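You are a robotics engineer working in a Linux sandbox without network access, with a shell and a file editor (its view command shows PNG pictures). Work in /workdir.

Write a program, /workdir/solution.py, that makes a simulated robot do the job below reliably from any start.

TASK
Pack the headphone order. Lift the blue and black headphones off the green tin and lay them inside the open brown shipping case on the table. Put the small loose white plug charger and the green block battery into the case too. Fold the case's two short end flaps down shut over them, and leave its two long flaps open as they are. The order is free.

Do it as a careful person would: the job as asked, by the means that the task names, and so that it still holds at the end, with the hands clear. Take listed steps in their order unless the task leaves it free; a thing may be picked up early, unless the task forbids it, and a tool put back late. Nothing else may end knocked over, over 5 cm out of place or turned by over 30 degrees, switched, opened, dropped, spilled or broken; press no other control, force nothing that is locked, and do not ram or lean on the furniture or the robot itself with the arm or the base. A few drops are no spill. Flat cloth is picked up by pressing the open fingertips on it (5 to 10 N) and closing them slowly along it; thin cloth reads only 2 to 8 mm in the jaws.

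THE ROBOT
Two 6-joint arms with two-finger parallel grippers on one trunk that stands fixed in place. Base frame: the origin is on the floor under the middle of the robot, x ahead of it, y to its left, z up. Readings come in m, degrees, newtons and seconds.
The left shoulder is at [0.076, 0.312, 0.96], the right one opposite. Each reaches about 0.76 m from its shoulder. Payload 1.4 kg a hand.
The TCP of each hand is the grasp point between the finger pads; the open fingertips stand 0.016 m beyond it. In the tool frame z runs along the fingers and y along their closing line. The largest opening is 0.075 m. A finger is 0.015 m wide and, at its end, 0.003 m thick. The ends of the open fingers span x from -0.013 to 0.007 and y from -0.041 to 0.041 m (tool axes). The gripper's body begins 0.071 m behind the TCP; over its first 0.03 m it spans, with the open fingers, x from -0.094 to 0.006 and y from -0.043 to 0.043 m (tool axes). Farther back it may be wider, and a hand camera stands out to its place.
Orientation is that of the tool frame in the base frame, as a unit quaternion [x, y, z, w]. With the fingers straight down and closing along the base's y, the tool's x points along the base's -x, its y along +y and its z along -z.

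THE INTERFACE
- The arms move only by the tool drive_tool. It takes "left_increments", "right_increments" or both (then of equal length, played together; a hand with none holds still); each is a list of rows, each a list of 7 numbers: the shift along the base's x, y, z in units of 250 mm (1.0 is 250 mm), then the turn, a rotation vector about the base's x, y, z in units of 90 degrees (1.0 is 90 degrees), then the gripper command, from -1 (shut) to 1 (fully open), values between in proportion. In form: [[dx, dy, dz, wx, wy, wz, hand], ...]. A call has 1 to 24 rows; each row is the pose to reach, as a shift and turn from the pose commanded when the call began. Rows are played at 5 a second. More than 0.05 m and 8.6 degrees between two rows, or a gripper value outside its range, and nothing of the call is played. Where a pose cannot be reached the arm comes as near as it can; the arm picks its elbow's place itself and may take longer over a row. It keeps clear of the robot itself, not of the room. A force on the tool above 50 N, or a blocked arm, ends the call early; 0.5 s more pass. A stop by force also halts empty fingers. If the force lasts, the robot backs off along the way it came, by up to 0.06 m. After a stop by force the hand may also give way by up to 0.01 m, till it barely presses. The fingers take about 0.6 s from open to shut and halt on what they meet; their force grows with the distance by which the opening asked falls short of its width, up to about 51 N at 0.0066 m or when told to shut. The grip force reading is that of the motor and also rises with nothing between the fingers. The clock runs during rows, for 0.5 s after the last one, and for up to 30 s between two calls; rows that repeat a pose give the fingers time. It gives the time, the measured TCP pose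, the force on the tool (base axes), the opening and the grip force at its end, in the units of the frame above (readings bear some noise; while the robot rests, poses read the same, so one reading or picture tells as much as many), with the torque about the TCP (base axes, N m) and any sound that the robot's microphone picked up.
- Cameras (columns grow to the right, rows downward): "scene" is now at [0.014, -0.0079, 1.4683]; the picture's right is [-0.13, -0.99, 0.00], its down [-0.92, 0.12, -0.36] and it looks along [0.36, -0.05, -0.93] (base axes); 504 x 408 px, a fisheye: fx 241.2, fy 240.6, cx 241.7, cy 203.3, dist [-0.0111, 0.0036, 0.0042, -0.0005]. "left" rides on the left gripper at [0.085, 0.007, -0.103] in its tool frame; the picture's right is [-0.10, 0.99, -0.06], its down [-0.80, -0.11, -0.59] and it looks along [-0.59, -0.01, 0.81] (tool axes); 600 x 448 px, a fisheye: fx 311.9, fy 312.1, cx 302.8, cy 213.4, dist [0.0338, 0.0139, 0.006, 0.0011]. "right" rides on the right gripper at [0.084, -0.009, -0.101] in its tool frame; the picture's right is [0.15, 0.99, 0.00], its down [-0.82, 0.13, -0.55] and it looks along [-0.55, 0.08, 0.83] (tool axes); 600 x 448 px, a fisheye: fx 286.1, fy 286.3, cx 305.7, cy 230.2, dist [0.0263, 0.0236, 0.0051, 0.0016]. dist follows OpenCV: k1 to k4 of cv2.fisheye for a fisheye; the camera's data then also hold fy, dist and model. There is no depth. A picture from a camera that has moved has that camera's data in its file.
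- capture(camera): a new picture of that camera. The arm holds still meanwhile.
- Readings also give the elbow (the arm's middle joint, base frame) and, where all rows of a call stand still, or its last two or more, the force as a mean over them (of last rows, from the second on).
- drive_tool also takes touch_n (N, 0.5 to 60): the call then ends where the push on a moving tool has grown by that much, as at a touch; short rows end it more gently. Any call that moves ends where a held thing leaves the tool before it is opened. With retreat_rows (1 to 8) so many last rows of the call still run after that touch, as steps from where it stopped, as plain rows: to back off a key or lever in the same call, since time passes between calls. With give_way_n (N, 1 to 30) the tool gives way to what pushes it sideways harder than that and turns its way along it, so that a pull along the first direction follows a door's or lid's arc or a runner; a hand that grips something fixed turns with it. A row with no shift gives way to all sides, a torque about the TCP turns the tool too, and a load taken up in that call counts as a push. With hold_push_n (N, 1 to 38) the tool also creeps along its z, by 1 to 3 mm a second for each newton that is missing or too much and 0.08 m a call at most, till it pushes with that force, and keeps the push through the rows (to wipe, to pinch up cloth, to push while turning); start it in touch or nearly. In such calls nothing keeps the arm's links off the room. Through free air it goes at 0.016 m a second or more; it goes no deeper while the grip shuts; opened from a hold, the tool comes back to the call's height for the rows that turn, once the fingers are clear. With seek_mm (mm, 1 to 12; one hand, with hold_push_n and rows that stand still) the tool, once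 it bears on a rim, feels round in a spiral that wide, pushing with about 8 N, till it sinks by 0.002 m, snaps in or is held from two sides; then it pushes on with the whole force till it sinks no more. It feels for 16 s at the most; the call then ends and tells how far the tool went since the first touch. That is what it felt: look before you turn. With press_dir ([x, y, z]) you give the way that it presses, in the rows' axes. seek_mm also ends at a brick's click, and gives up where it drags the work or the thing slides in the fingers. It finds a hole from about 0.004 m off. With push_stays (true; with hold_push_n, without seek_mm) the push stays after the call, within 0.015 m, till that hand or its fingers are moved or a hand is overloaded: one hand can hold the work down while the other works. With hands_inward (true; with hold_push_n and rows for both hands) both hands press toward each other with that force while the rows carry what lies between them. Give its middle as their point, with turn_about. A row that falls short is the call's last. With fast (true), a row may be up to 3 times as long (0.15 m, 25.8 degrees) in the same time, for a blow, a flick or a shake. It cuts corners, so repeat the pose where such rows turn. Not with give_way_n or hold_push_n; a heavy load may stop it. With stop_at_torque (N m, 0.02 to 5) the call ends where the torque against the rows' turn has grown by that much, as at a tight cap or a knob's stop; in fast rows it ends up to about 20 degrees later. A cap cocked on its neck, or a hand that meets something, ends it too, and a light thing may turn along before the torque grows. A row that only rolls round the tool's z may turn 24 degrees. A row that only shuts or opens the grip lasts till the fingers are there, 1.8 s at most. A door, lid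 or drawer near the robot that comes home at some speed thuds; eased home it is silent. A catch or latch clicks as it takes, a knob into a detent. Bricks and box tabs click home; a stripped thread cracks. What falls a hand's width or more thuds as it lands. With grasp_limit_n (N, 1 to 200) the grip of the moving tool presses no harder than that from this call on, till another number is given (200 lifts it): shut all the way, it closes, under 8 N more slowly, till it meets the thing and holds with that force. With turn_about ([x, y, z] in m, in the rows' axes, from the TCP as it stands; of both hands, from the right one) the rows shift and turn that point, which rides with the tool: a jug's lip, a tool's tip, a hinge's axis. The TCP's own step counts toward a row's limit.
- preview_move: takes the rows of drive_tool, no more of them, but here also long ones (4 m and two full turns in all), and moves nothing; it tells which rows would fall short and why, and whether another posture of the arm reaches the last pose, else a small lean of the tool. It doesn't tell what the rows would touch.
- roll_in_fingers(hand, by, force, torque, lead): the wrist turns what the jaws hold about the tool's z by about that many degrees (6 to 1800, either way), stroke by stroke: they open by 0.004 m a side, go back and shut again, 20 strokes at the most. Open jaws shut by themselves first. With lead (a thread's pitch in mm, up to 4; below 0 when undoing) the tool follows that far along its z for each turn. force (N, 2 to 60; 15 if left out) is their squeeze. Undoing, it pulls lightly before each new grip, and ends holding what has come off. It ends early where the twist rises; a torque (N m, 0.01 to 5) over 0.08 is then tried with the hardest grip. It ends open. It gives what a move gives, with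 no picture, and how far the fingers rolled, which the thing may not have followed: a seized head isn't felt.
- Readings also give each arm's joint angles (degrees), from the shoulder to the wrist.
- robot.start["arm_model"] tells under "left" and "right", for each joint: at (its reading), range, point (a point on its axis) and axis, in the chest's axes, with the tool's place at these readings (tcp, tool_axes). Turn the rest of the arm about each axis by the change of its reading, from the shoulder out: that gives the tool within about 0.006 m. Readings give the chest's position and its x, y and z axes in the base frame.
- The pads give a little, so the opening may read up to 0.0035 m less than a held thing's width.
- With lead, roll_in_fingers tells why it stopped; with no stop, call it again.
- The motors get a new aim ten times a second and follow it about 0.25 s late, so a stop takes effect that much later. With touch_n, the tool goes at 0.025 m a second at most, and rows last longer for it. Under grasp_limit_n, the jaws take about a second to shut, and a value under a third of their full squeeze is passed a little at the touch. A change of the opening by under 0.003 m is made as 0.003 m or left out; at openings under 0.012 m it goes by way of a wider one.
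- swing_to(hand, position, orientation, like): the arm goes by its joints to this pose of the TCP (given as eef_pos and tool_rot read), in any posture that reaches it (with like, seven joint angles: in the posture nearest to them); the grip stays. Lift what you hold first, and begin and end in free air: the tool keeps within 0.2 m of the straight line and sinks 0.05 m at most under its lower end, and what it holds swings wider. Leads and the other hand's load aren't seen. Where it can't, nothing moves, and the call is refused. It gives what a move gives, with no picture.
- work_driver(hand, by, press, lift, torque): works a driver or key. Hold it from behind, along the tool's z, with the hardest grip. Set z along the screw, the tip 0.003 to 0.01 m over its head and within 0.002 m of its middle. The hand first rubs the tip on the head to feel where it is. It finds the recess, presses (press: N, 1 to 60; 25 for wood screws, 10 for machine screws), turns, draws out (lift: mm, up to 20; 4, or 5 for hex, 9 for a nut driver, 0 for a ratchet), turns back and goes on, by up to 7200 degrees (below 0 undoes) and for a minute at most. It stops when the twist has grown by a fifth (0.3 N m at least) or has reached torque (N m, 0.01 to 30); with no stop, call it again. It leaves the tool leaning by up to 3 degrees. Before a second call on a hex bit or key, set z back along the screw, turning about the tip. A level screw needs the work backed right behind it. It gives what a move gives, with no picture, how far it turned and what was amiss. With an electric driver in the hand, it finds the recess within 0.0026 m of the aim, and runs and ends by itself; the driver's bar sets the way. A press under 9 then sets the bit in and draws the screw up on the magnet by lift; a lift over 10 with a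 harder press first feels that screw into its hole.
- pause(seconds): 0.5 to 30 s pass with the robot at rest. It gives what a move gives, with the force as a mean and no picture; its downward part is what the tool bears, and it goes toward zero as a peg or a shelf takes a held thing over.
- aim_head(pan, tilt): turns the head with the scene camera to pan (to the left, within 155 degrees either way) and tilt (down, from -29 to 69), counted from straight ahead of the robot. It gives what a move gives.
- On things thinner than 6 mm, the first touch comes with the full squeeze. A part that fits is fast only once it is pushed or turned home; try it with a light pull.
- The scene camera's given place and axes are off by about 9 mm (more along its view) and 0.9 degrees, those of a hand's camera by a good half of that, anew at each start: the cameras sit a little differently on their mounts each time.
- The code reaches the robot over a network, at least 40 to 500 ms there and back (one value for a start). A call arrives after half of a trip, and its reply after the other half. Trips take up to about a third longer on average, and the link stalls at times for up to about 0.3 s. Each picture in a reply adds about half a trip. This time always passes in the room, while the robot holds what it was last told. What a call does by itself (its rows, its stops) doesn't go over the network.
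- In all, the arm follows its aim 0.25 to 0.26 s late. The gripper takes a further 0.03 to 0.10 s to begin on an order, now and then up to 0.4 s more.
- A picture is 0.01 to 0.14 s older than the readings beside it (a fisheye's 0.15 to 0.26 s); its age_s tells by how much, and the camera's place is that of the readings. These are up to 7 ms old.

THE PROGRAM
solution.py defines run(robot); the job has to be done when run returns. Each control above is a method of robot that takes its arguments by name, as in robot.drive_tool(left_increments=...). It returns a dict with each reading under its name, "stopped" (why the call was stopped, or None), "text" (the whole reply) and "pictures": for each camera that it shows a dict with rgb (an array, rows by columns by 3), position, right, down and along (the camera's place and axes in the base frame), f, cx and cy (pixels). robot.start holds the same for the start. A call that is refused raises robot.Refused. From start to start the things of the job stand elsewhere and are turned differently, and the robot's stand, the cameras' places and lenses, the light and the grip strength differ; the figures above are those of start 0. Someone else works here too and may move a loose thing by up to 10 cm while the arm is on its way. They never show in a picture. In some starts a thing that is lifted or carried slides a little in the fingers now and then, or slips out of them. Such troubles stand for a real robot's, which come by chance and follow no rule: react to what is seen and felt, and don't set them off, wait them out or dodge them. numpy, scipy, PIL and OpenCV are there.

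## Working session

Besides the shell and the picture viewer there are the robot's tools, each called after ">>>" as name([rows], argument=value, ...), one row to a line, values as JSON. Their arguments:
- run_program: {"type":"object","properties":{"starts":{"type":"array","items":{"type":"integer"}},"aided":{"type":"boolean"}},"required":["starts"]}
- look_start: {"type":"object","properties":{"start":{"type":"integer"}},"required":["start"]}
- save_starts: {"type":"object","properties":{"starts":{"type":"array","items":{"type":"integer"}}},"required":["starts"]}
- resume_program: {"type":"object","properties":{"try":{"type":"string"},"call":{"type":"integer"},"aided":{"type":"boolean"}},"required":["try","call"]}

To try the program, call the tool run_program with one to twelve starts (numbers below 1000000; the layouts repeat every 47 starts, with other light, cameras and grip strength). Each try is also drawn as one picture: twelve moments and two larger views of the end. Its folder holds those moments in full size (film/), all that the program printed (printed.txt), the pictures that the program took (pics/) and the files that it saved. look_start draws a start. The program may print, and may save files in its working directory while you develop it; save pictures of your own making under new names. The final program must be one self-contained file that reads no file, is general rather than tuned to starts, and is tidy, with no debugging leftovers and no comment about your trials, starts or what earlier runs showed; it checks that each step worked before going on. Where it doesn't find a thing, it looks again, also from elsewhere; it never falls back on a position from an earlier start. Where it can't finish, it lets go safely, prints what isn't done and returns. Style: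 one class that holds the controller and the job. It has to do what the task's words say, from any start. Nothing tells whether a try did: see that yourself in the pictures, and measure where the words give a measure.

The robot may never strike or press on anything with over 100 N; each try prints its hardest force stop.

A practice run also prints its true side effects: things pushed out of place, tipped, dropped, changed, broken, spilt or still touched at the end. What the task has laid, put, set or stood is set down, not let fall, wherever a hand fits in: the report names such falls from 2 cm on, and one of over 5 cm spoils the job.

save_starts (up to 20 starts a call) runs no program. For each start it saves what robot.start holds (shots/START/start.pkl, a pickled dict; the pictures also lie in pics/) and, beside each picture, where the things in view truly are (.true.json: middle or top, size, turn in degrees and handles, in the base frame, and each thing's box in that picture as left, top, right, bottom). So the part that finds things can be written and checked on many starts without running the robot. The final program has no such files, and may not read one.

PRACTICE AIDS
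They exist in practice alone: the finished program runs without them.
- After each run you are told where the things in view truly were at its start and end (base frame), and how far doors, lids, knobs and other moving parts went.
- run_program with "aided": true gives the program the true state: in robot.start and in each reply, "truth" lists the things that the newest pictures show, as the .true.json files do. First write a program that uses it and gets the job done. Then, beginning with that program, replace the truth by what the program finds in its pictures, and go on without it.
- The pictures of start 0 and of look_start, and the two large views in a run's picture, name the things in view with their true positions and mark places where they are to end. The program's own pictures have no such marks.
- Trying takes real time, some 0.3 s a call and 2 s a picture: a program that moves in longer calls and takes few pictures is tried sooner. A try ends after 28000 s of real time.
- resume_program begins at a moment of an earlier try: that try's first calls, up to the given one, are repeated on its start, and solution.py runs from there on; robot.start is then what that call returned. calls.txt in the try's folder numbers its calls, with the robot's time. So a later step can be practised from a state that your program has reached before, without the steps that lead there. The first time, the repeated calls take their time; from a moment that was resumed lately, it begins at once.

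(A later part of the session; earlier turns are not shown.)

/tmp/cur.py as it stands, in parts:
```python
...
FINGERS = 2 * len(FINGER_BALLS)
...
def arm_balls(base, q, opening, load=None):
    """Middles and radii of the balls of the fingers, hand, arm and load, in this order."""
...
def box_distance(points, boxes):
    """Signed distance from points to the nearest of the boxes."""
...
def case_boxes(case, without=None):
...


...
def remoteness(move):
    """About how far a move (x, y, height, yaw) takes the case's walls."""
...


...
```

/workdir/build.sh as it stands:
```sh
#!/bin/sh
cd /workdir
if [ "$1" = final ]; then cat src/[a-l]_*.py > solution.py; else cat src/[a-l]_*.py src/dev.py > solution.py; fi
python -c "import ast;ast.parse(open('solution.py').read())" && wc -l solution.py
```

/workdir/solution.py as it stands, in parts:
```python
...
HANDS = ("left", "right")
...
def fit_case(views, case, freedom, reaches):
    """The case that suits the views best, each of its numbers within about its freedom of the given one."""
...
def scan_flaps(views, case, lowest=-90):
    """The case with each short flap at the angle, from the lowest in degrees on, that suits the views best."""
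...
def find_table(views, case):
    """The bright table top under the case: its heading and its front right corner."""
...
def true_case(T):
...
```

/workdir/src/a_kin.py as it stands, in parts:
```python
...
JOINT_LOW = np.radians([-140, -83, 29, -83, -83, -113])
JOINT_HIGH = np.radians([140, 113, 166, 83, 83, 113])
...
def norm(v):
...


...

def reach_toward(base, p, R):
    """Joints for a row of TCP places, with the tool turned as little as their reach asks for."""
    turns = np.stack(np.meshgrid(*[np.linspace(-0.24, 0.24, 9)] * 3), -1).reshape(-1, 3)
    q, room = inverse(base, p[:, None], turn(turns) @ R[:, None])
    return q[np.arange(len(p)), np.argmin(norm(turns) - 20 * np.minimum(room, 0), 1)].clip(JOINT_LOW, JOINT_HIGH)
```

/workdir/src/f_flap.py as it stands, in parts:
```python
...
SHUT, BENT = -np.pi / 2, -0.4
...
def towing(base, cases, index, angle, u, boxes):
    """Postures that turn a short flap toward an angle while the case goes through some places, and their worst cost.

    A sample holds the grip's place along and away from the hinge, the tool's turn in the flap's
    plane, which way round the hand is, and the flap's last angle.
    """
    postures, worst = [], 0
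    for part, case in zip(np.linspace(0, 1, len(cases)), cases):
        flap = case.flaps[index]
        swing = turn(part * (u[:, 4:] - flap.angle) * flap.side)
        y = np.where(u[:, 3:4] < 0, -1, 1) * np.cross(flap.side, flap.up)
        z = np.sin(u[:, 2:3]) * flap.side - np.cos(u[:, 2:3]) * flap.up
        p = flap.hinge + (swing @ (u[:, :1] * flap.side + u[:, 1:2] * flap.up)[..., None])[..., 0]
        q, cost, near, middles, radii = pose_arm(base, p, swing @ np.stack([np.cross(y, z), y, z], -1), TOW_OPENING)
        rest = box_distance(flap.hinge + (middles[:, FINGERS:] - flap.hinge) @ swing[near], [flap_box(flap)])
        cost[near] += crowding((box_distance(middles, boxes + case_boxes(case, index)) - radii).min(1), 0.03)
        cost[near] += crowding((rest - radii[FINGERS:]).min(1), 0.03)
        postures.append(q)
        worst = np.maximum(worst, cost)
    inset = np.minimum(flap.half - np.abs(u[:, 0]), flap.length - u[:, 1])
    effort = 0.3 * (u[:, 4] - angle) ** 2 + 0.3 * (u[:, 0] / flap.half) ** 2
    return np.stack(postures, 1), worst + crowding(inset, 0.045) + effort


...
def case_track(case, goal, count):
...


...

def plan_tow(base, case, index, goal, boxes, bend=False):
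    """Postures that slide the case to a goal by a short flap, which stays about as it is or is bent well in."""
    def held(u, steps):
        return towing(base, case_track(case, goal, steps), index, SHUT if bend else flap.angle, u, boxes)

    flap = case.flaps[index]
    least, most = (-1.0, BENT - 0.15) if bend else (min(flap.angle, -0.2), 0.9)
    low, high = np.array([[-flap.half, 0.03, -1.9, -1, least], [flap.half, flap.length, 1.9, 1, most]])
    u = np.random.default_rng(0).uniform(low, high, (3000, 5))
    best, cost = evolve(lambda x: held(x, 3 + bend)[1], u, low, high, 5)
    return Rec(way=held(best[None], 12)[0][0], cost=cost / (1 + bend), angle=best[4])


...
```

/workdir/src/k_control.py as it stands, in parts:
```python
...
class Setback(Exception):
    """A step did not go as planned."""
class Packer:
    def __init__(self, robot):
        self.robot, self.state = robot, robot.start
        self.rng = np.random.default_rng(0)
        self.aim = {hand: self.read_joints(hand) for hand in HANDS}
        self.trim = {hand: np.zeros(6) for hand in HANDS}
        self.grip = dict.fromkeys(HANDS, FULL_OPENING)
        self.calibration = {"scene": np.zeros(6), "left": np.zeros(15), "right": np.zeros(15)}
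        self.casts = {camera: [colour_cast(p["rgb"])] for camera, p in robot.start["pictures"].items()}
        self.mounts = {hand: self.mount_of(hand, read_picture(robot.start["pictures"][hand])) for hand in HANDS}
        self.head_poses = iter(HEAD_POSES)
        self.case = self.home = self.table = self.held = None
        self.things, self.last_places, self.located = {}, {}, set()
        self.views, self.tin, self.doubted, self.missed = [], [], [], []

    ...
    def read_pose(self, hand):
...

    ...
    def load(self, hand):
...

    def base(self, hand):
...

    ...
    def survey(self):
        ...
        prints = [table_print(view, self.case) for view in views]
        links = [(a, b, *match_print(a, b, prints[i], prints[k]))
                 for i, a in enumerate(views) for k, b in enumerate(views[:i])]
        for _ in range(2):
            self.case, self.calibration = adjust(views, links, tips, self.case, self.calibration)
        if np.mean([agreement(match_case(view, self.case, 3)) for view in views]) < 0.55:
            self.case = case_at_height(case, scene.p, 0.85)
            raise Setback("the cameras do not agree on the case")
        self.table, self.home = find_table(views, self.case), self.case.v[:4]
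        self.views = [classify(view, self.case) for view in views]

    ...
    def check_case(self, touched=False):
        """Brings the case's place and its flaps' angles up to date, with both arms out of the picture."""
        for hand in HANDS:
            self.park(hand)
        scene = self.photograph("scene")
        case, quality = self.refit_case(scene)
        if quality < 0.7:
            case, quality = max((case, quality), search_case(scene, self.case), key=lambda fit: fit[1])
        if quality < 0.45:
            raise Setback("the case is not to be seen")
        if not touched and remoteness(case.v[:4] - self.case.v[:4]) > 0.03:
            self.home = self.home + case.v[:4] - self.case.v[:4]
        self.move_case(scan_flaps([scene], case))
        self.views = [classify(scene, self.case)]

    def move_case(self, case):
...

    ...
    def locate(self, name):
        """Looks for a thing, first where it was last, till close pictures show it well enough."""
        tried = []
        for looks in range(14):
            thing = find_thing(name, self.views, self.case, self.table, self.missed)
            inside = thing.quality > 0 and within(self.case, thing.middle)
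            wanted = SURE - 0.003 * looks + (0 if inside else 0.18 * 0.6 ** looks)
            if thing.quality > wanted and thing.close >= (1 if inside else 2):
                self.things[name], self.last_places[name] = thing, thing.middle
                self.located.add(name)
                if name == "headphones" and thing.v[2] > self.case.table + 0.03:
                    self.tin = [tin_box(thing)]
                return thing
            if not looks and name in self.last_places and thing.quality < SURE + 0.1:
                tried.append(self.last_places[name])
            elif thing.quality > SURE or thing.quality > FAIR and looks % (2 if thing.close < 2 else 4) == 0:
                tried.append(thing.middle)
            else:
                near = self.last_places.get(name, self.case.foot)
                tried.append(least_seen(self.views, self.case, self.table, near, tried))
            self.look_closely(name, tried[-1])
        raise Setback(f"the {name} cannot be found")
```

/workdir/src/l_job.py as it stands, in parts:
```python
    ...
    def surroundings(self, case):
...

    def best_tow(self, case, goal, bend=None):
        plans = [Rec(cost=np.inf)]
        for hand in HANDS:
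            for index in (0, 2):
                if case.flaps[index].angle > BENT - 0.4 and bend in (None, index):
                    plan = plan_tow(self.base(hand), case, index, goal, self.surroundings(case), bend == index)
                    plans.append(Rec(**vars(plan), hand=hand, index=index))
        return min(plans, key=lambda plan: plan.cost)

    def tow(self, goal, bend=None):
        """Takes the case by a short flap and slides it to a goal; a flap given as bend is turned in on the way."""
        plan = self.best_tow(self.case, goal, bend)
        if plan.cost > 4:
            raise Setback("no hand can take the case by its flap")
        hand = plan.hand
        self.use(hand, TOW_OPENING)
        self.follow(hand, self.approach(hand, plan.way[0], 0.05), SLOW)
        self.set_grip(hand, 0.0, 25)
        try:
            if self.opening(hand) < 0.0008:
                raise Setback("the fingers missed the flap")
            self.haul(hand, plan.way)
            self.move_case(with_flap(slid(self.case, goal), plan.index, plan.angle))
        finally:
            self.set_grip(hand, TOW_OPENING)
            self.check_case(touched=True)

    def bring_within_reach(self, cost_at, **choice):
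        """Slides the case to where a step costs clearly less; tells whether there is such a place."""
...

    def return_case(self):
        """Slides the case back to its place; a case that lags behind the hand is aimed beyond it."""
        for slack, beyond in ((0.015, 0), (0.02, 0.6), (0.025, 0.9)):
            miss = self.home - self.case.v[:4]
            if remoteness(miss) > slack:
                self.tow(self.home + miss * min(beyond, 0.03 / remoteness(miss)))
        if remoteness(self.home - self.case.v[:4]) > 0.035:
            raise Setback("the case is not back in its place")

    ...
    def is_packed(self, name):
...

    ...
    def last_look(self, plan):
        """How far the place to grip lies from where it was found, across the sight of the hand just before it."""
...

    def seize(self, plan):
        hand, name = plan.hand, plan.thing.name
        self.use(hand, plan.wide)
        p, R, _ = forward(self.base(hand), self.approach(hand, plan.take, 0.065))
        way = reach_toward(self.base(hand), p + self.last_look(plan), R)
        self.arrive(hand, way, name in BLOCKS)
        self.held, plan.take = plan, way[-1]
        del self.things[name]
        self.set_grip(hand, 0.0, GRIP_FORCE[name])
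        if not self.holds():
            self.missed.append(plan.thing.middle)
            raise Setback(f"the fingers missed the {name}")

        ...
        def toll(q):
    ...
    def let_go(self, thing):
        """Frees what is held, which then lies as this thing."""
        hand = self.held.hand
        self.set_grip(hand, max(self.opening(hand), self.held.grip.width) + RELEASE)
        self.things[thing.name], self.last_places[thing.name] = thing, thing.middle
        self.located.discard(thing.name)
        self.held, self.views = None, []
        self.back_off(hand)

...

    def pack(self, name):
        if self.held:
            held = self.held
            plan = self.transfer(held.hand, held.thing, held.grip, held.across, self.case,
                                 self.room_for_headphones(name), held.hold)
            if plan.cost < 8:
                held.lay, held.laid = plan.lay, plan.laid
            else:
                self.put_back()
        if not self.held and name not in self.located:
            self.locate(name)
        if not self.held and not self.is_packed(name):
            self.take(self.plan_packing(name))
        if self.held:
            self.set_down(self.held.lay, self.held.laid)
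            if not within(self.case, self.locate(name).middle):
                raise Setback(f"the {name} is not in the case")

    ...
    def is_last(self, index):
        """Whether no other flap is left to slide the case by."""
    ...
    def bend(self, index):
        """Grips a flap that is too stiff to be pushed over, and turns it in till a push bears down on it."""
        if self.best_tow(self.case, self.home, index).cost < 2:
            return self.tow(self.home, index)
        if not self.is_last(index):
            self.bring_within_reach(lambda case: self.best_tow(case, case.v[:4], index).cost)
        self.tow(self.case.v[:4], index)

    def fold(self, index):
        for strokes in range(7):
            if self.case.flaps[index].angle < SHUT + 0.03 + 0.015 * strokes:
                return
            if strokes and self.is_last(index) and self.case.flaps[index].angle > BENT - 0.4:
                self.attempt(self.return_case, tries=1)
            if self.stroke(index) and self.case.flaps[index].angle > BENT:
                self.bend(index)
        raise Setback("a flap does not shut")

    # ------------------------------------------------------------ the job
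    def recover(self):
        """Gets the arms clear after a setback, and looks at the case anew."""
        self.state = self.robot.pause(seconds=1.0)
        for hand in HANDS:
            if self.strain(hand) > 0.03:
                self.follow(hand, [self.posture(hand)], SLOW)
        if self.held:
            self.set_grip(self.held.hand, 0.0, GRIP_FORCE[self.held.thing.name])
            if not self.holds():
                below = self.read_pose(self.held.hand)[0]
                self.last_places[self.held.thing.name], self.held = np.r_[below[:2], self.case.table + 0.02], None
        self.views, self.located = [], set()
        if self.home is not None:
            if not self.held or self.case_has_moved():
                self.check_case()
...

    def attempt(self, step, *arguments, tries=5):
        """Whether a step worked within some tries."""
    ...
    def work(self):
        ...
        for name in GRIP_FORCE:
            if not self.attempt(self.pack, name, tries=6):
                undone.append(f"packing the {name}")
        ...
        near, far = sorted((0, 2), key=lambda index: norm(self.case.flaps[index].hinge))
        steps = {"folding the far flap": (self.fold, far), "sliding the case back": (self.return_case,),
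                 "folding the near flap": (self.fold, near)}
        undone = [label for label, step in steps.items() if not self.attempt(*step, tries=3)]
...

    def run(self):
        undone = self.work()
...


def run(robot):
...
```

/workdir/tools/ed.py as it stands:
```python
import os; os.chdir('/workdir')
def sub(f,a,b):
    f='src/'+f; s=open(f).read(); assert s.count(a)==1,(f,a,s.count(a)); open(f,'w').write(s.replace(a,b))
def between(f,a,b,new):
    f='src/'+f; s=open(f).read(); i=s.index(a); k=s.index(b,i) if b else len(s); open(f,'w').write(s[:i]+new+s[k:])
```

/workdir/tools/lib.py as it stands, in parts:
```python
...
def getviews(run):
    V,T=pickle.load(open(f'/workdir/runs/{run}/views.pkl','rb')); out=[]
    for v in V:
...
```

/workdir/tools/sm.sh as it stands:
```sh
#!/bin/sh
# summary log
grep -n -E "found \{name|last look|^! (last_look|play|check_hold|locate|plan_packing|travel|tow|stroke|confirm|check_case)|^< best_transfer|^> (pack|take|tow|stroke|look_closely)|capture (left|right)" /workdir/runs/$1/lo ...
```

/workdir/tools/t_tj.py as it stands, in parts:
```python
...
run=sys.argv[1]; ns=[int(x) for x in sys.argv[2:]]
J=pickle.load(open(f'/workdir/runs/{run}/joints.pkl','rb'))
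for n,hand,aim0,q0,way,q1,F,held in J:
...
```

```bash
cd /workdir; cp -r src src_bak_040; python - <<'E'
exec(open('/workdir/tools/ed.py').read())
# a thing that has slipped is laid down anew
sub('k_control.py','self.things, self.last_places, self.located = {}, {}, set()','self.things, self.last_places, self.located, self.fallen = {}, {}, set(), set()')
sub('k_control.py','thing.close >= (1 if inside else 2):','thing.close >= (1 if inside and name not in self.fallen else 2):')
sub('l_job.py','''        self.located.discard(thing.name)
''','''        self.located.discard(thing.name)
        self.fallen.discard(thing.name)
''')
sub('l_job.py','''    def pack(self, name):
''','''    def pack(self, name):
        """Lays a thing in the case; one that has slipped is taken up again, wherever it has landed."""
''')
sub('l_job.py','if not self.held and not self.is_packed(name):','if not self.held and (name in self.fallen or not self.is_packed(name)):')
sub('l_job.py','''                below = self.read_pose(self.held.hand)[0]
                self.last_places[self.held.thing.name], self.held = np.r_[below[:2], self.case.table + 0.02], None
''','''                name, place = self.held.thing.name, self.read_pose(self.held.hand)[0]
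                if place[2] > self.held.laid.middle[2] + 0.025:
                    self.fallen.add(name)
                self.last_places[name], self.held = np.r_[place[:2], self.case.table + 0.02], None
''')
sub('l_job.py','''            if not self.attempt(self.pack, name, tries=6):''','''            if not self.attempt(self.pack, name, tries=7) and not self.is_packed(name):''')
# long flaps
sub('f_flap.py','''def plan_tow(base, case, index, goal, boxes, bend=False):
    """Postures that slide the case to a goal by a short flap, which stays about as it is or is bent well in."""
    def held(u, steps):
        return towing(base, case_track(case, goal, steps), index, SHUT if bend else flap.angle, u, boxes)

    flap = case.flaps[index]
    least, most = (-1.0, BENT - 0.15) if bend else (min(flap.angle, -0.2), 0.9)
''','''def plan_tow(base, case, index, goal, boxes, angle=None):
    """Postures that slide the case to a goal by a flap, which stays about as it is or is bent toward an angle."""
    def held(u, steps):
        return towing(base, case_track(case, goal, steps), index, angle if bend else flap.angle, u, boxes)

    flap, bend = case.flaps[index], angle is not None
    least, most = (max(angle, -1.0), max(angle + 0.01, BENT - 0.15)) if bend else (min(flap.angle, -0.2), 0.9)
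''')
sub('f_flap.py','Postures that turn a short flap toward','Postures that turn a flap toward')
between('l_job.py','    def best_tow(','''        if plan.cost > 4:''','''    def best_tow(self, case, goal, bent=None, angle=None):
        plans = [Rec(cost=np.inf)]
        for hand in HANDS:
            for index in (0, 2) if bent is None else [bent]:
                if case.flaps[index].angle > BENT - 0.4:
                    plan = plan_tow(self.base(hand), case, index, goal, self.surroundings(case), angle)
                    plans.append(Rec(**vars(plan), hand=hand, index=index))
        return min(plans, key=lambda plan: plan.cost)

    def tow(self, goal, bent=None, angle=None):
        """Slides the case to a goal by a short flap, or by a given flap that is bent toward an angle on the way."""
        plan = self.best_tow(self.case, goal, bent, angle)
''')
between('l_job.py','''        if self.best_tow(self.case, self.home, index).cost < 2:''','    def fold(','''        if self.best_tow(self.case, self.home, index, SHUT).cost < 2:
            return self.tow(self.home, index, SHUT)
        if not self.is_last(index):
            self.bring_within_reach(lambda case: self.best_tow(case, case.v[:4], index, SHUT).cost)
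        self.tow(self.case.v[:4], index, SHUT)

''')
sub('l_job.py','''        raise Setback("a flap does not shut")
''','''        raise Setback("a flap does not shut")

    def leave_as_found(self, index):
        """Turns a long flap that has been brushed or shaken back to its first angle."""
        first = self.first_angles[index]
        for beyond in (0, 0.7):
            if abs(first - self.case.flaps[index].angle) > 0.12:
                self.tow(self.case.v[:4], index, first + beyond * (first - self.case.flaps[index].angle))
        if abs(first - self.case.flaps[index].angle) > 0.15:
            raise Setback("a long flap does not stand as it did")
''')
sub('l_job.py','''                 "folding the near flap": (self.fold, near)}''','''                 "folding the near flap": (self.fold, near), "leaving a long flap as it was": (self.leave_as_found, 1),
                 "leaving the other long flap as it was": (self.leave_as_found, 3)}''')
sub('k_control.py','self.case = self.home = self.table = self.held = None','self.case = self.home = self.first_angles = self.table = self.held = None')
sub('k_control.py','self.table, self.home = find_table(views, self.case), self.case.v[:4]','self.table, self.home, self.first_angles = find_table(views, self.case), self.case.v[:4], self.case.v[8:]')
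sub('k_control.py','''        self.move_case(scan_flaps([scene], case))
''','''        long_flaps_free = [0.01, 0.01, 0, 0.03, 0, 0, 0, 0, 0, 0.3, 0, 0.3]
        self.move_case(fit_case([scene], scan_flaps([scene], case), long_flaps_free, (8, 8, 5, 5, 3, 3))[0])
''')
E
cat > src/probe6.py <<'E'

def work(self):
    self.attempt(self.survey)
    self.attempt(self.locate,'headphones')
    def show(t): print(t,np.degrees(self.case.v[[9,11]]).round(),np.degrees(true_case(self.robot.T).v[[9,11]]).round(),(self.case.v[:4]-self.home).round(3))
    for angles in ((60,28),(30,60)):
        for i,a in zip((1,3),angles): self.attempt(self.tow,self.case.v[:4],i,np.radians(a),tries=1)
        show('bent')
        for i in (1,3): self.attempt(self.leave_as_found,i,tries=1)
        show('restored')
    return []
Packer.work=work
E
./build.sh; cat src/probe6.py >> solution.py; awk 'length>120' src/[a-l]_*.py
```

```text
2183 solution.py
```

>>> run_program(starts=[124,93], aided=true)

```text
start 124: the program ran to its end; ended at 432 s after 245 calls; force stops 0; side effects: none; picture: runs/041_start124/film.png
truly, at the start (base frame, m): headphones middle [0.629, 0.617, 0.911], turned -89.0 degrees; case top [0.543, 0.272, 0.815], turned -3.0 degrees; plug charger middle [0.622, 0.028, 0.822], turned -28.0 degrees; empty shipping case middle [0.543, 0.272, 0.871], turned -3.0 degrees; block battery middle [0.584, -0.057, 0.834], turned -13.0 degrees; empty shipping case right flap middle [0.736, 0.261, 1.0], turned to 19.0 degrees (shut -90.0, open 60.0); empty shipping case left flap middle [0.315, 0.284, 0.974], turned to 56.1 degrees (shut -90.0, open 60.0); empty shipping case back flap middle [0.553, 0.457, 0.988], turned to 45.2 degrees (shut -90.0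, open 60.0); biscuit tin lid middle [0.628, 0.617, 0.862], turned -89.0 degrees; biscuit tin middle [0.628, 0.617, 0.838], turned -89.0 degrees; empty shipping case front flap middle [0.533, 0.086, 0.989], turned to 45.2 degrees (shut -90.0, open 60.0)
truly, at the end (base frame, m): headphones middle [0.629, 0.617, 0.911], turned -89.0 degrees; case top [0.552, 0.303, 0.815], turned -2.0 degrees; plug charger middle [0.622, 0.028, 0.822], turned -28.0 degrees; empty shipping case middle [0.552, 0.303, 0.872], turned -2.0 degrees; block battery middle [0.584, -0.057, 0.834], turned -13.0 degrees; empty shipping case right flap middle [0.746, 0.296, 1.0], turned to 19.8 degrees (shut -90.0, open 60.0); empty shipping case left flap middle [0.322, 0.311, 0.971], turned to 58.5 degrees (shut -90.0, open 60.0)
truly, parts that move: empty shipping case right flap turns from -90 (shut) to 60 (open) degrees: 19 at the start, 19 to 19.8 on the way, 19.8 at the end; empty shipping case left flap turns from -90 (shut) to 60 (open) degrees: 56.1 at the start, 56.1 to 58.5 on the way, 58.5 at the end; empty shipping case back flap turns from -90 (shut) to 60 (open) degrees: 45.2 at the start, 30.4 to 60 on the way, 45.7 at the end; empty shipping case front flap turns from -90 (shut) to 60 (open) degrees: 45.2 at the start, 27.5 to 60 on the way, 46.7 at the end
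bent [59. 29.] [60. 29.] [ 0.001  0.003  0.    -0.009]
restored [46. 45.] [46. 45.] [0.002 0.012 0.    0.003]
bent [32. 60.] [31. 60.] [0.002 0.021 0.    0.023]
restored [45. 47.] [46. 47.] [0.01  0.033 0.    0.02 ]
The order is packed and the end flaps are shut.

start 93: the program ran to its end; ended at 270 s after 167 calls; force stops 0; side effects: case back was changed; picture: runs/041_start93/film.png
truly, at the start (base frame, m): headphones middle [0.357, 0.708, 0.909], turned -69.0 degrees; plug charger middle [0.741, 0.193, 0.822], turned 115.0 degrees; empty shipping case middle [0.553, 0.367, 0.871], turned -114.0 degrees; block battery middle [0.633, 0.125, 0.836], turned 160.0 degrees; empty shipping case right flap middle [0.479, 0.199, 0.995], turned to 16.7 degrees (shut -90.0, open 60.0); empty shipping case left flap middle [0.633, 0.55, 0.988], turned to 31.8 degrees (shut -90.0, open 60.0); empty shipping case front flap middle [0.389, 0.439, 0.984], turned to 45.1 degrees (shut -90.0, open 60.0); empty shipping case back flap middle [0.716, 0.295, 0.983], turned to 45.2 degrees (shut -90.0, open 60.0); biscuit tin lid middle [0.357, 0.708, 0.862], turned -69.0 degrees; granite tile middle [0.869, 0.52, 0.819], turned -69.0 degrees; biscuit tin middle [0.357, 0.708, 0.838], turned -69.0 degrees
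truly, at the end (base frame, m): headphones middle [0.357, 0.708, 0.909], turned -69.0 degrees; case top [0.552, 0.365, 0.817], turned -112.0 degrees; plug charger middle [0.741, 0.193, 0.822], turned 115.0 degrees; empty shipping case middle [0.552, 0.365, 0.871], turned -112.0 degrees; block battery middle [0.633, 0.125, 0.836], turned 160.0 degrees; empty shipping case right flap middle [0.484, 0.194, 0.995], turned to 17.1 degrees (shut -90.0, open 60.0); empty shipping case left flap middle [0.627, 0.551, 0.988], turned to 32.6 degrees (shut -90.0, open 60.0); empty shipping case front flap middle [0.386, 0.431, 0.983], turned to 45.8 degrees (shut -90.0, open 60.0)
truly, parts that move: empty shipping case right flap turns from -90 (shut) to 60 (open) degrees: 16.7 at the start, 16.7 to 17.1 on the way, 17.1 at the end; empty shipping case left flap turns from -90 (shut) to 60 (open) degrees: 31.8 at the start, 31.8 to 32.6 on the way, 32.6 at the end; empty shipping case front flap turns from -90 (shut) to 60 (open) degrees: 45.1 at the start, 28.9 to 60 on the way, 45.8 at the end; empty shipping case back flap turns from -90 (shut) to 60 (open) degrees: 45.2 at the start, 45.2 to 60 on the way, 60 at the end; music player play button slides from 0 (shut) to 1 (open) mm: -0 at the start, -0 to -0 on the way, -0 at the end
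Setback: no hand can take the case by its flap.
bent [60. 44.] [46. 60.] [ 0.003 -0.003  0.     0.   ]
restored [45. 47.] [48. 45.] [ 0.001 -0.003  0.     0.006]
bent [29. 58.] [60. 30.] [-0.003 -0.001  0.     0.017]
Setback: no hand can take the case by its flap.
restored [46. 58.] [60. 46.] [-0.    -0.004  0.     0.03 ]
The order is packed and the end flaps are shut.
```

```bash
cd /workdir; python - <<'E'
exec(open('/workdir/tools/ed.py').read())
between('l_job.py','    def leave_as_found(','    # ------------------------------------------------------------ the job','''    def leave_as_found(self):
        """Puts right, by the long flaps, what has been brushed or shaken: their angles and the case's place."""
        for index in (1, 3, 1, 3):
            move = self.home, index, self.first_angles[index]
            if self.swung(index) > 0.12 or self.out_of_place() > 0.035:
                if self.best_tow(self.case, *move).cost < 4:
                    self.tow(*move)

    def swung(self, index):
        return abs(self.case.flaps[index].angle - self.first_angles[index])

''')
sub('l_job.py','''    def return_case(self):''','''    def out_of_place(self):
        return remoteness(self.home - self.case.v[:4])

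    def return_case(self):''')
sub('l_job.py','''        if remoteness(self.home - self.case.v[:4]) > 0.035:
            raise''','''        if self.out_of_place() > 0.035:
            raise''')
between('l_job.py','        steps = {"folding the far flap"','    def run(self):','''        done = {"folding the far flap": self.attempt(self.fold, far, tries=3)}
        self.attempt(self.return_case, tries=3)
        done["folding the near flap"] = self.attempt(self.fold, near, tries=3)
        self.attempt(self.leave_as_found, tries=2)
        done["leaving the long flaps as they were"] = max(self.swung(1), self.swung(3)) < 0.17
        done["leaving the case in its place"] = self.out_of_place() < 0.05
        return [label for label in done if not done[label]]

''')
sub('a_kin.py','''def reach_toward(base, p, R):
    """Joints for a row of TCP places, with the tool turned as little as their reach asks for."""''','''def reach_toward(base, p, R, toll=lambda q: 0):
    """Joints for a row of TCP places, with the tool turned as little as their reach and a toll ask for."""''')
sub('a_kin.py','''    return q[np.arange(len(p)), np.argmin(norm(turns) - 20 * np.minimum(room, 0), 1)].clip(JOINT_LOW, JOINT_HIGH)''','''    best = np.argmin(norm(turns) - 20 * np.minimum(room, 0) + toll(q), 1)
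    return q[np.arange(len(p)), best].clip(JOINT_LOW, JOINT_HIGH)''')
sub('l_job.py','''    def seize(self, plan):
''','''    def seize(self, plan):
        def brushing(q):
            middles, radii = arm_balls(self.base(hand), q, plan.wide)
            gap = (box_distance(middles, case_boxes(self.case)) - radii)[..., FINGERS:].min(-1)
            return 12 * np.maximum(0.012 - gap, 0)

''')
sub('l_job.py','p + self.last_look(plan), R)','p + self.last_look(plan), R, brushing)')
E
./build.sh; awk 'length>120' src/[a-l]_*.py; sed -n '/    def work/,$p' src/l_job.py
```

```text
2196 solution.py
    def work(self):
        """Does the job; gives what is not done."""
        if not self.attempt(self.survey, tries=2):
            return ["finding the case", "packing", "folding the flaps"]
        for name in GRIP_FORCE:
            self.attempt(self.locate, name, tries=1)
        undone = []
        for name in GRIP_FORCE:
            if not self.attempt(self.pack, name, tries=7) and not self.is_packed(name):
                undone.append(f"packing the {name}")
                if not self.attempt(self.put_back, tries=2):
                    return undone + [f"setting the {name} down", "all that follows"]
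        if undone:
            self.attempt(self.return_case, tries=2)
            return undone + ["folding the flaps"]
        near, far = sorted((0, 2), key=lambda index: norm(self.case.flaps[index].hinge))
        done = {"folding the far flap": self.attempt(self.fold, far, tries=3)}
        self.attempt(self.return_case, tries=3)
        done["folding the near flap"] = self.attempt(self.fold, near, tries=3)
        self.attempt(self.leave_as_found, tries=2)
        done["leaving the long flaps as they were"] = max(self.swung(1), self.swung(3)) < 0.17
        done["leaving the case in its place"] = self.out_of_place() < 0.05
        return [label for label in done if not done[label]]

    def run(self):
        undone = self.work()
        if self.case and not all([self.attempt(self.park, hand, tries=2) for hand in HANDS]):
            undone.append("getting the hands clear")
        print("Not done: " + ", ".join(undone) + "." if undone else "The order is packed and the end flaps are shut.")


def run(robot):
    Packer(robot).run()
```

>>> run_program(starts=[124,138,93,140], aided=true)

```text
start 124: the program ran to its end; ended at 621 s after 280 calls; force stops 0; side effects: none; picture: runs/042_start124/film.png
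truly, at the start (base frame, m): headphones middle [0.629, 0.617, 0.911], turned -89.0 degrees; case top [0.543, 0.272, 0.815], turned -3.0 degrees; plug charger middle [0.622, 0.028, 0.822], turned -28.0 degrees; empty shipping case middle [0.543, 0.272, 0.871], turned -3.0 degrees; block battery middle [0.584, -0.057, 0.834], turned -13.0 degrees; empty shipping case right flap middle [0.736, 0.261, 1.0], turned to 19.0 degrees (shut -90.0, open 60.0); empty shipping case left flap middle [0.315, 0.284, 0.974], turned to 56.1 degrees (shut -90.0, open 60.0); empty shipping case back flap middle [0.553, 0.457, 0.988], turned to 45.2 degrees (shut -90.0, open 60.0); biscuit tin lid middle [0.628, 0.617, 0.862], turned -89.0 degrees; biscuit tin middle [0.628, 0.617, 0.838], turned -89.0 degrees; empty shipping case front flap middle [0.533, 0.086, 0.989], turned to 45.2 degrees (shut -90.0, open 60.0)
truly, at the end (base frame, m): headphones middle [0.604, 0.292, 0.856], turned -39.0 degrees; case top [0.551, 0.265, 0.815], turned -4.0 degrees; plug charger middle [0.52, 0.197, 0.829], turned -64.0 degrees; empty shipping case middle [0.551, 0.265, 0.871], turned -4.0 degrees; block battery middle [0.58, 0.261, 0.841], turned 2.0 degrees; empty shipping case right flap middle [0.653, 0.258, 0.935], turned to -90.0 degrees (shut -90.0, open 60.0); empty shipping case left flap middle [0.448, 0.272, 0.935], turned to -90.0 degrees (shut -90.0, open 60.0)
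truly, parts that move: empty shipping case right flap turns from -90 (shut) to 60 (open) degrees: 19 at the start, -90 to 19.3 on the way, -90 at the end; empty shipping case left flap turns from -90 (shut) to 60 (open) degrees: 56.1 at the start, -90 to 56.1 on the way, -90 at the end; empty shipping case back flap turns from -90 (shut) to 60 (open) degrees: 45.2 at the start, 45.2 to 46.7 on the way, 46.7 at the end; empty shipping case front flap turns from -90 (shut) to 60 (open) degrees: 45.2 at the start, 45.2 to 46.6 on the way, 46.6 at the end; music player minus button slides from 0 (shut) to 1 (open) mm: -0 at the start, -0 to -0 on the way, -0 at the end; music player plus button slides from 0 (shut) to 1 (open) mm: -0 at the start, -0 to -0 on the way, -0 at the end; music player play button slides from 0 (shut) to 1 (open) mm: -0 at the start, -0 to -0 on the way, -0 at the end
The order is packed and the end flaps are shut.

start 138: the program ran to its end; ended at 590 s after 306 calls; force stops 0; side effects: none; picture: runs/042_start138/film.png
truly, at the start (base frame, m): headphones middle [0.635, 0.594, 0.899], turned -83.0 degrees; case top [0.545, 0.196, 0.806], turned 167.0 degrees; plug charger middle [0.455, -0.032, 0.813], turned 156.0 degrees; empty shipping case middle [0.545, 0.196, 0.861], turned 167.0 degrees; block battery middle [0.376, -0.035, 0.825], turned -137.0 degrees; empty shipping case right flap middle [0.355, 0.241, 0.985], turned to 23.9 degrees (shut -90.0, open 60.0); empty shipping case left flap middle [0.724, 0.154, 0.988], turned to 15.0 degrees (shut -90.0, open 60.0); empty shipping case back flap middle [0.503, 0.019, 0.975], turned to 45.3 degrees (shut -90.0, open 60.0); empty shipping case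 front flap middle [0.587, 0.373, 0.976], turned to 45.1 degrees (shut -90.0, open 60.0); biscuit tin lid middle [0.634, 0.593, 0.852], turned -83.0 degrees; biscuit tin middle [0.634, 0.593, 0.828], turned -83.0 degrees
truly, at the end (base frame, m): headphones middle [0.585, 0.195, 0.847], turned -109.0 degrees; case top [0.544, 0.183, 0.806], turned 165.0 degrees; plug charger middle [0.451, 0.21, 0.819], turned -133.0 degrees; empty shipping case middle [0.544, 0.183, 0.861], turned 165.0 degrees; block battery middle [0.575, 0.161, 0.832], turned 178.0 degrees; empty shipping case right flap middle [0.447, 0.209, 0.923], turned to -90.0 degrees (shut -90.0, open 60.0); empty shipping case left flap middle [0.641, 0.157, 0.923], turned to -90.0 degrees (shut -90.0, open 60.0)
truly, parts that move: empty shipping case right flap turns from -90 (shut) to 60 (open) degrees: 23.9 at the start, -90 to 24.2 on the way, -90 at the end; empty shipping case left flap turns from -90 (shut) to 60 (open) degrees: 15 at the start, -90 to 15.4 on the way, -90 at the end; empty shipping case back flap turns from -90 (shut) to 60 (open) degrees: 45.3 at the start, 45.3 to 48.4 on the way, 48.4 at the end; empty shipping case front flap turns from -90 (shut) to 60 (open) degrees: 45.1 at the start, 45.1 to 46.2 on the way, 46.2 at the end; music player minus button slides from 0 (shut) to 1 (open) mm: -0 at the start, -0 to -0 on the way, -0 at the end; music player plus button slides from 0 (shut) to 1 (open) mm: -0 at the start, -0 to -0 on the way, -0 at the end; music player play button slides from 0 (shut) to 1 (open) mm: -0 at the start, -0 to -0 on the way, -0 at the end
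Setback: stopped in row 5 (left hand): the held thing left the tool; the commanded pose is now the measured one.
The order is packed and the end flaps are shut.

start 93: the program ran to its end; ended at 734 s after 381 calls; force stops 0; side effects: none; picture: runs/042_start93/film.png
truly, at the start (base frame, m): headphones middle [0.357, 0.708, 0.909], turned -69.0 degrees; plug charger middle [0.741, 0.193, 0.822], turned 115.0 degrees; empty shipping case middle [0.553, 0.367, 0.871], turned -114.0 degrees; block battery middle [0.633, 0.125, 0.836], turned 160.0 degrees; empty shipping case right flap middle [0.479, 0.199, 0.995], turned to 16.7 degrees (shut -90.0, open 60.0); empty shipping case left flap middle [0.633, 0.55, 0.988], turned to 31.8 degrees (shut -90.0, open 60.0); empty shipping case front flap middle [0.389, 0.439, 0.984], turned to 45.1 degrees (shut -90.0, open 60.0); empty shipping case back flap middle [0.716, 0.295, 0.983], turned to 45.2 degrees (shut -90.0, open 60.0); biscuit tin lid middle [0.357, 0.708, 0.862], turned -69.0 degrees; granite tile middle [0.869, 0.52, 0.819], turned -69.0 degrees; biscuit tin middle [0.357, 0.708, 0.838], turned -69.0 degrees
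truly, at the end (base frame, m): headphones middle [0.581, 0.415, 0.856], turned -16.0 degrees; case top [0.54, 0.381, 0.817], turned -110.0 degrees; plug charger middle [0.574, 0.261, 0.829], turned -158.0 degrees; empty shipping case middle [0.54, 0.381, 0.871], turned -110.0 degrees; block battery middle [0.599, 0.429, 0.842], turned 114.0 degrees; empty shipping case right flap middle [0.507, 0.289, 0.932], turned to -90.0 degrees (shut -90.0, open 60.0); empty shipping case left flap middle [0.573, 0.474, 0.932], turned to -90.0 degrees (shut -90.0, open 60.0); empty shipping case front flap middle [0.369, 0.443, 0.98], turned to 49.6 degrees (shut -90.0, open 60.0)
truly, parts that move: empty shipping case right flap turns from -90 (shut) to 60 (open) degrees: 16.7 at the start, -90 to 20.5 on the way, -90 at the end; empty shipping case left flap turns from -90 (shut) to 60 (open) degrees: 31.8 at the start, -90 to 35 on the way, -90 at the end; empty shipping case front flap turns from -90 (shut) to 60 (open) degrees: 45.1 at the start, 45.1 to 49.6 on the way, 49.6 at the end; empty shipping case back flap turns from -90 (shut) to 60 (open) degrees: 45.2 at the start, 45.2 to 49.2 on the way, 49.2 at the end; music player minus button slides from 0 (shut) to 1 (open) mm: -0 at the start, -0 to -0 on the way, -0 at the end; music player plus button slides from 0 (shut) to 1 (open) mm: -0 at the start, -0 to -0 on the way, -0 at the end; music player play button slides from 0 (shut) to 1 (open) mm: -0 at the start, -0 to -0 on the way, -0 at the end; sound meter hold button slides from 0 (shut) to 1 (open) mm: -0 at the start, -0 to -0 on the way, -0 at the end
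The order is packed and the end flaps are shut.

start 140: the program ran to its end; ended at 632 s after 310 calls; force stops 0; side effects: none; picture: runs/042_start140/film.png
truly, at the start (base frame, m): headphones middle [0.358, 0.708, 0.909], turned -69.0 degrees; case top [0.553, 0.367, 0.817], turned -114.0 degrees; plug charger middle [0.741, 0.193, 0.822], turned 115.0 degrees; empty shipping case middle [0.553, 0.367, 0.871], turned -114.0 degrees; block battery middle [0.633, 0.125, 0.836], turned 160.0 degrees; empty shipping case right flap middle [0.479, 0.199, 0.995], turned to 16.7 degrees (shut -90.0, open 60.0); empty shipping case left flap middle [0.633, 0.55, 0.988], turned to 31.7 degrees (shut -90.0, open 60.0); empty shipping case front flap middle [0.389, 0.439, 0.983], turned to 45.2 degrees (shut -90.0, open 60.0); empty shipping case back flap middle [0.716, 0.295, 0.983], turned to 45.2 degrees (shut -90.0, open 60.0); biscuit tin lid middle [0.357, 0.708, 0.862], turned -69.0 degrees; biscuit tin middle [0.357, 0.708, 0.838], turned -69.0 degrees; granite tile middle [0.869, 0.52, 0.819], turned -69.0 degrees
truly, at the end (base frame, m): headphones middle [0.572, 0.406, 0.856], turned -15.0 degrees; case top [0.543, 0.371, 0.817], turned -112.0 degrees; empty shipping case middle [0.543, 0.371, 0.871], turned -112.0 degrees; block battery middle [0.59, 0.435, 0.842], turned -111.0 degrees; empty shipping case right flap middle [0.475, 0.199, 0.995], turned to 18.5 degrees (shut -90.0, open 60.0); empty shipping case left flap middle [0.618, 0.558, 0.988], turned to 32.9 degrees (shut -90.0, open 60.0); empty shipping case front flap middle [0.376, 0.439, 0.981], turned to 47.7 degrees (shut -90.0, open 60.0)
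truly, parts that move: empty shipping case right flap turns from -90 (shut) to 60 (open) degrees: 16.7 at the start, 14.3 to 20.8 on the way, 18.5 at the end; empty shipping case left flap turns from -90 (shut) to 60 (open) degrees: 31.7 at the start, 31.7 to 32.9 on the way, 32.9 at the end; empty shipping case front flap turns from -90 (shut) to 60 (open) degrees: 45.2 at the start, 45.2 to 47.7 on the way, 47.7 at the end; empty shipping case back flap turns from -90 (shut) to 60 (open) degrees: 45.2 at the start, 45.2 to 47.2 on the way, 47.2 at the end; music player minus button slides from 0 (shut) to 1 (open) mm: -0 at the start, -0 to -0 on the way, -0 at the end; music player plus button slides from 0 (shut) to 1 (open) mm: -0 at the start, -0 to -0 on the way, -0 at the end; music player play button slides from 0 (shut) to 1 (open) mm: -0 at the start, -0 to -0 on the way, -0 at the end
Setback: the charger cannot be seen where expected.
Setback: the charger cannot be got at.
Setback: the charger cannot be got at.
Setback: the charger cannot be got at.
Setback: the charger cannot be got at.
Setback: the charger cannot be got at.
Setback: the charger cannot be got at.
Not done: packing the charger, folding the flaps.
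```

```bash
cd /workdir/tools; cat > t_th.py <<'E'
from lib import *
D=pickle.load(open(f'/workdir/runs/{sys.argv[1]}/views.pkl','rb')); last={}
for d in D:
    for k in ('plug charger','block battery','headphones','empty shipping case'):
        if k in d['T']:
            t=d['T'][k]; c=np.array(t['centre'])
            if k not in last or norm(c-last[k])>0.006: print(d['n'],k,c,t['yaw']); last[k]=c
E
python t_th.py 042_start140; cd ..; sh tools/sm.sh 042_start140 | awk -F: '$1>200' | grep -v "cost=inf" | awk '/best_transfer/{match($0,/cost=[0-9.]+/); printf " %d", substr($0,RSTART+5,RLENGTH-5); next}{printf "\n%s",$0}' | sed -n 1,40p | cut -c1-200; grep -B3 -A3 "left the tool" runs/042_start138/log.txt | head -8 | cut -c1-140; cd tools; python t_th.py 042_start138
```

```text
7 plug charger [0.741 0.193 0.822] 115.0
7 block battery [0.633 0.125 0.836] 160.0
7 headphones [0.358 0.708 0.909] -69.0
7 empty shipping case [0.553 0.367 0.871] -114.0
71 empty shipping case [0.489 0.432 0.871] -139.0
90 block battery [0.553 0.46  1.016] -141.0
100 block battery [0.554 0.46  0.842] -141.0
128 block battery [0.606 0.553 0.842] -131.0
128 empty shipping case [0.547 0.514 0.871] -129.0
144 plug charger [0.813 0.24  0.822] 96.0
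241 headphones [0.564 0.534 1.002] -38.0
252 headphones [0.583 0.531 0.856] -36.0
278 block battery [0.588 0.45  0.842] -111.0
278 headphones [0.571 0.42  0.856] -15.0
278 empty shipping case [0.543 0.388 0.871] -111.0
310 block battery [0.59  0.435 0.842] -111.0
310 headphones [0.572 0.406 0.856] -15.0
310 empty shipping case [0.543 0.371 0.871] -112.0
 0 1 16 17 13 15 15 16 16 1 17 16 12 10 16 6
475:> tow [0.494 0.438 0.817 0.725] 0 1
571:> take {hand=left cost=1.126}
592: #80 capture left
593: last look {battery u=[0.643 0.121 0.816 2.889 1.155] q=0.970 stance=0 close=1}
643:> look_closely battery [0.561 0.468 0.847]
650: #100 capture left
651: found {battery u=[0.559 0.46 0.82 0.699 1.002] q=0.943 stance=0 close=1}
653:> pack charger 0 25 19 18 24 22 22 19 21 24 24 19 24 20 23 21 21 23 24 19 25 2 4 3 3 7 3 25
1050:> tow [0.553 0.523 0.817 0.916]
1118: found {charger u=[0.741 0.187 0.82 1.274 1.02 ] q=0.452 stance=0 close=0}
1119:> look_closely charger [0.734 0.177 0.83 ]
1127: #133 capture left
1128: found {charger u=[0.744 0.178 0.819 1.972 0.988] q=0.700 stance=0 close=1}
1129:> look_closely charger [0.744 0.178 0.831]
1134: #136 capture left
1135: found {charger u=[0.743 0.177 0.817 2.006 1.025] q=0.999 stance=0 close=2} 0 4
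1164:> take {hand=left cost=4.195}
1187: #144 capture left
1188: last look {charger u=[0.72 0.165 0.809 2.106 1.022] q=0.281 stance=0 close=1}
1189:! last_look the charger cannot be seen where expected
1203:> pack charger
1205: found {charger u=[ 0.146 0.558 0.814 -0.756 0.878] q=0.282 stance=0 close=0}
1206:> look_closely charger [0.743 0.177 0.83 ]
1212: #154 capture left
1213: found {charger u=[0.813 0.228 0.815 1.69 1.028] q=0.633 stance=0 close=1}
1214:> look_closely charger [0.813 0.228 0.828]
1219: #157 capture left
1220: found {charger u=[0.81 0.227 0.819 1.648 1.031] q=0.958 stance=0 close=2} 0 0
1557:! plan_packing the charger cannot be got at
1567:> pack charger
1569: found {charger u=[ 0.14 0.554 0.817 -0.473 0.94 ] q=0.315 stance=0 close=0}
1570:> look_closely charger [0.81 0.227 0.831]
1576: #166 capture left
1577: found {charger u=[0.81 0.227 0.819 1.616 1.03 ] q=0.716 stance=0 close=1}
1578:> look_closely charger [0.81 0.227 0.831]
1583: #169 capture left
1584: found {charger u=[0.81 0.226 0.819 1.615 1.029] q=0.729 stance=0 close=2} 0 0
1921:! plan_packing the charger cannot be got at
1931:> pack charger
   #115 left 1 t 246.4 [0.4427, -0.1059, 0.9997] F [-1.5, 4.3, -3.3] open 0.039 30.7  
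      off [-2.  1. -8.]
   #116 left 24 t 251.8 [0.5163, 0.1605, 1.0648] F [2.2, -1.5, 0.9] open 0.039 30.2  
   #117 left 6 t 253.7 [0.48, 0.161, 1.011] F [-1.3, 1.1, -1.2] open 0.0082 0.1 stopped in row 5 (left hand): the held thing left the tool; 
! carry_inward stopped in row 5 (left hand): the held thing left the tool; the commanded pose is now the measured one
! take stopped in row 5 (left hand): the held thing left the tool; the commanded pose is now the measured one
! pack stopped in row 5 (left hand): the held thing left the tool; the commanded pose is now the measured one
> recover
7 plug charger [ 0.455 -0.032  0.813] 156.0
7 block battery [ 0.376 -0.035  0.825] -137.0
7 headphones [0.635 0.594 0.899] -83.0
7 empty shipping case [0.545 0.196 0.861] 167.0
64 block battery [0.566 0.171 0.994] 179.0
76 block battery [0.571 0.172 0.832] 179.0
98 plug charger [ 0.412 -0.062  0.813] -168.0
122 plug charger [0.502 0.201 0.819] -173.0
144 plug charger [0.467 0.207 0.974] -130.0
154 plug charger [0.451 0.218 0.819] -131.0
176 headphones [0.565 0.196 1.026] -106.0
188 headphones [0.582 0.206 0.847] -107.0
216 plug charger [0.444 0.271 0.819] -154.0
216 block battery [0.542 0.183 0.832] 159.0
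216 headphones [0.564 0.211 0.847] -129.0
216 empty shipping case [0.522 0.213 0.861] 144.0
282 plug charger [0.451 0.21  0.819] -133.0
282 block battery [0.575 0.161 0.832] 178.0
282 headphones [0.585 0.195 0.847] -109.0
282 empty shipping case [0.544 0.183 0.861] 165.0
```

```bash
cd /workdir/tools; cat t_moved.py; cat ../src/probe_base.py | head -5; cat ../src/g_table.py; cat > t_mv2.py <<'E'
from lib import *
# how far and which way things were moved by someone, in all aided runs
for run in sorted(os.listdir('/workdir/runs')):
    try: D=pickle.load(open(f'/workdir/runs/{run}/views.pkl','rb')); J=pickle.load(open(f'/workdir/runs/{run}/joints.pkl','rb')); D[0]['T']['empty shipping case']
    except Exception: continue
    for k,nm in (('plug charger','charger'),('block battery','battery'),('headphones','headphones')):
        first=min([j[0] for j in J if len(j)>7 and j[7]==nm],default=9999)
        ts=[d['T'][k] for d in D if d['n']<first and k in d['T']]
        if ts and norm(np.subtract(ts[0]['centre'],ts[-1]['centre']))>0.02: print(run,nm,np.subtract(ts[-1]['centre'],ts[0]['centre'])[:2],round(norm(np.subtract(ts[0]['centre'],ts[-1]['centre'])),3),ts[-1]['yaw']-ts[0]['yaw'])
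E
python t_mv2.py
```

```text
import json,sys,glob
sys.path.insert(0,'/workdir')
from final_v1 import *
from PIL import Image
rows=[]
for run_,P in (('200',[0.584,-0.277,0.816]),('204',[0.496,-0.368,0.816]),('201',[0.5,-0.22,0.725]),('203',[0.43,-0.32,0.73])):
    ims=[]
    for f in sorted(glob.glob(f'runs/027_start{run_}/pics/*_right.json')):
        d=json.load(open(f)); d['rgb']=np.array(Image.open(f[:-4]+'png').convert('RGB')); v=read_picture(d)
        if norm(v.p-P)>0.4 or unit(P-v.p)@v.R[:,2]<0.75: continue
        g=level_grid(np.array(P),0.16,P[2],0.002)[:160,:160].transpose(1,0,2)[::-1,::-1]
        im=np.ascontiguousarray(sample(v.rgb,project(v,g))); cv2.putText(im,run_+' '+f.split('/')[-1][:3],(2,12),0,0.4,(255,0,0),1); ims.append(im)
    ims=(ims+[np.zeros((160,160,3),np.uint8)]*10)[:10]; rows.append(np.hstack(ims))
Image.fromarray(np.vstack(rows)).save('/tmp/moved.png')

import pickle
def frame(z,x):
    z=unit(z); x=np.array(x,float); x=unit(x-z*(x@z)); return np.c_[x,np.cross(z,x),z]
class P:


# ---------------------------------------------------------------- finding the table
def turned_grid(middle, yaw, ahead, left):
    """Level points at all pairs of offsets from a middle, ahead along a heading and to its left."""
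    return middle + ahead[:, None, None] * heading(yaw) + left[None, :, None] * heading(yaw + np.pi / 2)


def find_table(views, case):
    """The bright table top under the case: its heading and its front right corner."""
    step = 0.005
    ahead, left = np.arange(-0.42, 0.85, step), np.arange(-0.65, 0.9, step)
    layers = [np.dstack([np.log(v.grey), past_boxes(v, case_boxes(case) + TRUNK[:1], 2)]) for v in views]

    def outline(yaw):
        grid, edges = turned_grid(case.foot, yaw, ahead, left), 0
        for view, layer in zip(views, layers):
            light, seen = cv2.split(sample(layer, project(view, grid)))
            light = cv2.blur(cv2.morphologyEx(light, cv2.MORPH_CLOSE, disc(4)), (3, 3))
            edges += np.tanh(np.array(np.gradient(light)) / 0.08) * cv2.erode(np.uint8(seen > 0.9), disc(2))
        front = edges[0, :, ::-1].cumsum(1)[:, ::-1]
        score = front + edges[1, ::-1].cumsum(0)[::-1] - front[ahead > 0.45].min(0)
        score = score[ahead < -0.08][:, left < -0.1]
        row, col = np.unravel_index(score.argmax(), score.shape)
        return Rec(score=score[row, col] * step, yaw=yaw, axes=yaw_matrix(yaw), corner=grid[row, col])

    rough = max(map(outline, np.radians(np.arange(-58, 59, 2))), key=lambda table: table.score)
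    return max(map(outline, rough.yaw + np.radians([-0.7, 0, 0.7])), key=lambda table: table.score)


def over_table(table, points):
    """How far points lie within the table's front and right edges."""
    return ((points - table.corner) @ table.axes)[..., :2].min(-1)


def brink(table, points):
    """By how much points lie too near the table's edges for a thing that falls from there to stay on it."""
    return np.maximum(np.minimum(0.02 + 0.55 * (points - table.corner)[..., 2], 0.14) - over_table(table, points), 0)


def keep_out(table):
    """Boxes round the rack beside the table and round the tall things at the table's back."""
    return [(table.corner + table.axes @ [0.92, -0.60, 0], table.axes, (0.5, 0.5, 1.5)),
            (table.corner + table.axes @ [1.16, 0.5, 0], table.axes, (0.5, 1.5, 0.5))]
012_start17 charger [ 0.017 -0.072] 0.074 -8.0
012_start44 charger [-0.037  0.072] 0.081 0.0
023_start60 charger [0.082 0.001] 0.082 10.0
023_start63 charger [0.055 0.029] 0.062 6.0
024_start63 charger [0.048 0.032] 0.058 5.0
025_start70 charger [ 0.075 -0.001] 0.075 0.0
032_start209 charger [-0.001  0.068] 0.068 0.0
036_start209 charger [-0.044 -0.004] 0.044 18.0
036_start209 battery [-0.072  0.   ] 0.072 15.0
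036_start209 headphones [-0.06  -0.001] 0.06 17.0
037_start209 charger [ 0.003 -0.052] 0.052 22.0
037_start209 battery [-0.032 -0.057] 0.065 22.0
037_start209 headphones [-0.016 -0.053] 0.055 22.0
038_start209 charger [ 0.064 -0.049] 0.081 29.0
038_start209 battery [ 0.023 -0.055] 0.06 -331.0
038_start209 headphones [ 0.038 -0.049] 0.062 29.0
039_start209 charger [ 0.046 -0.051] 0.069 24.0
039_start209 battery [ 0.009 -0.055] 0.056 20.0
039_start209 headphones [ 0.026 -0.052] 0.058 23.0
040_start115 charger [-0.031 -0.077] 0.083 6.0
042_start140 charger [0.072 0.047] 0.086 -19.0
```

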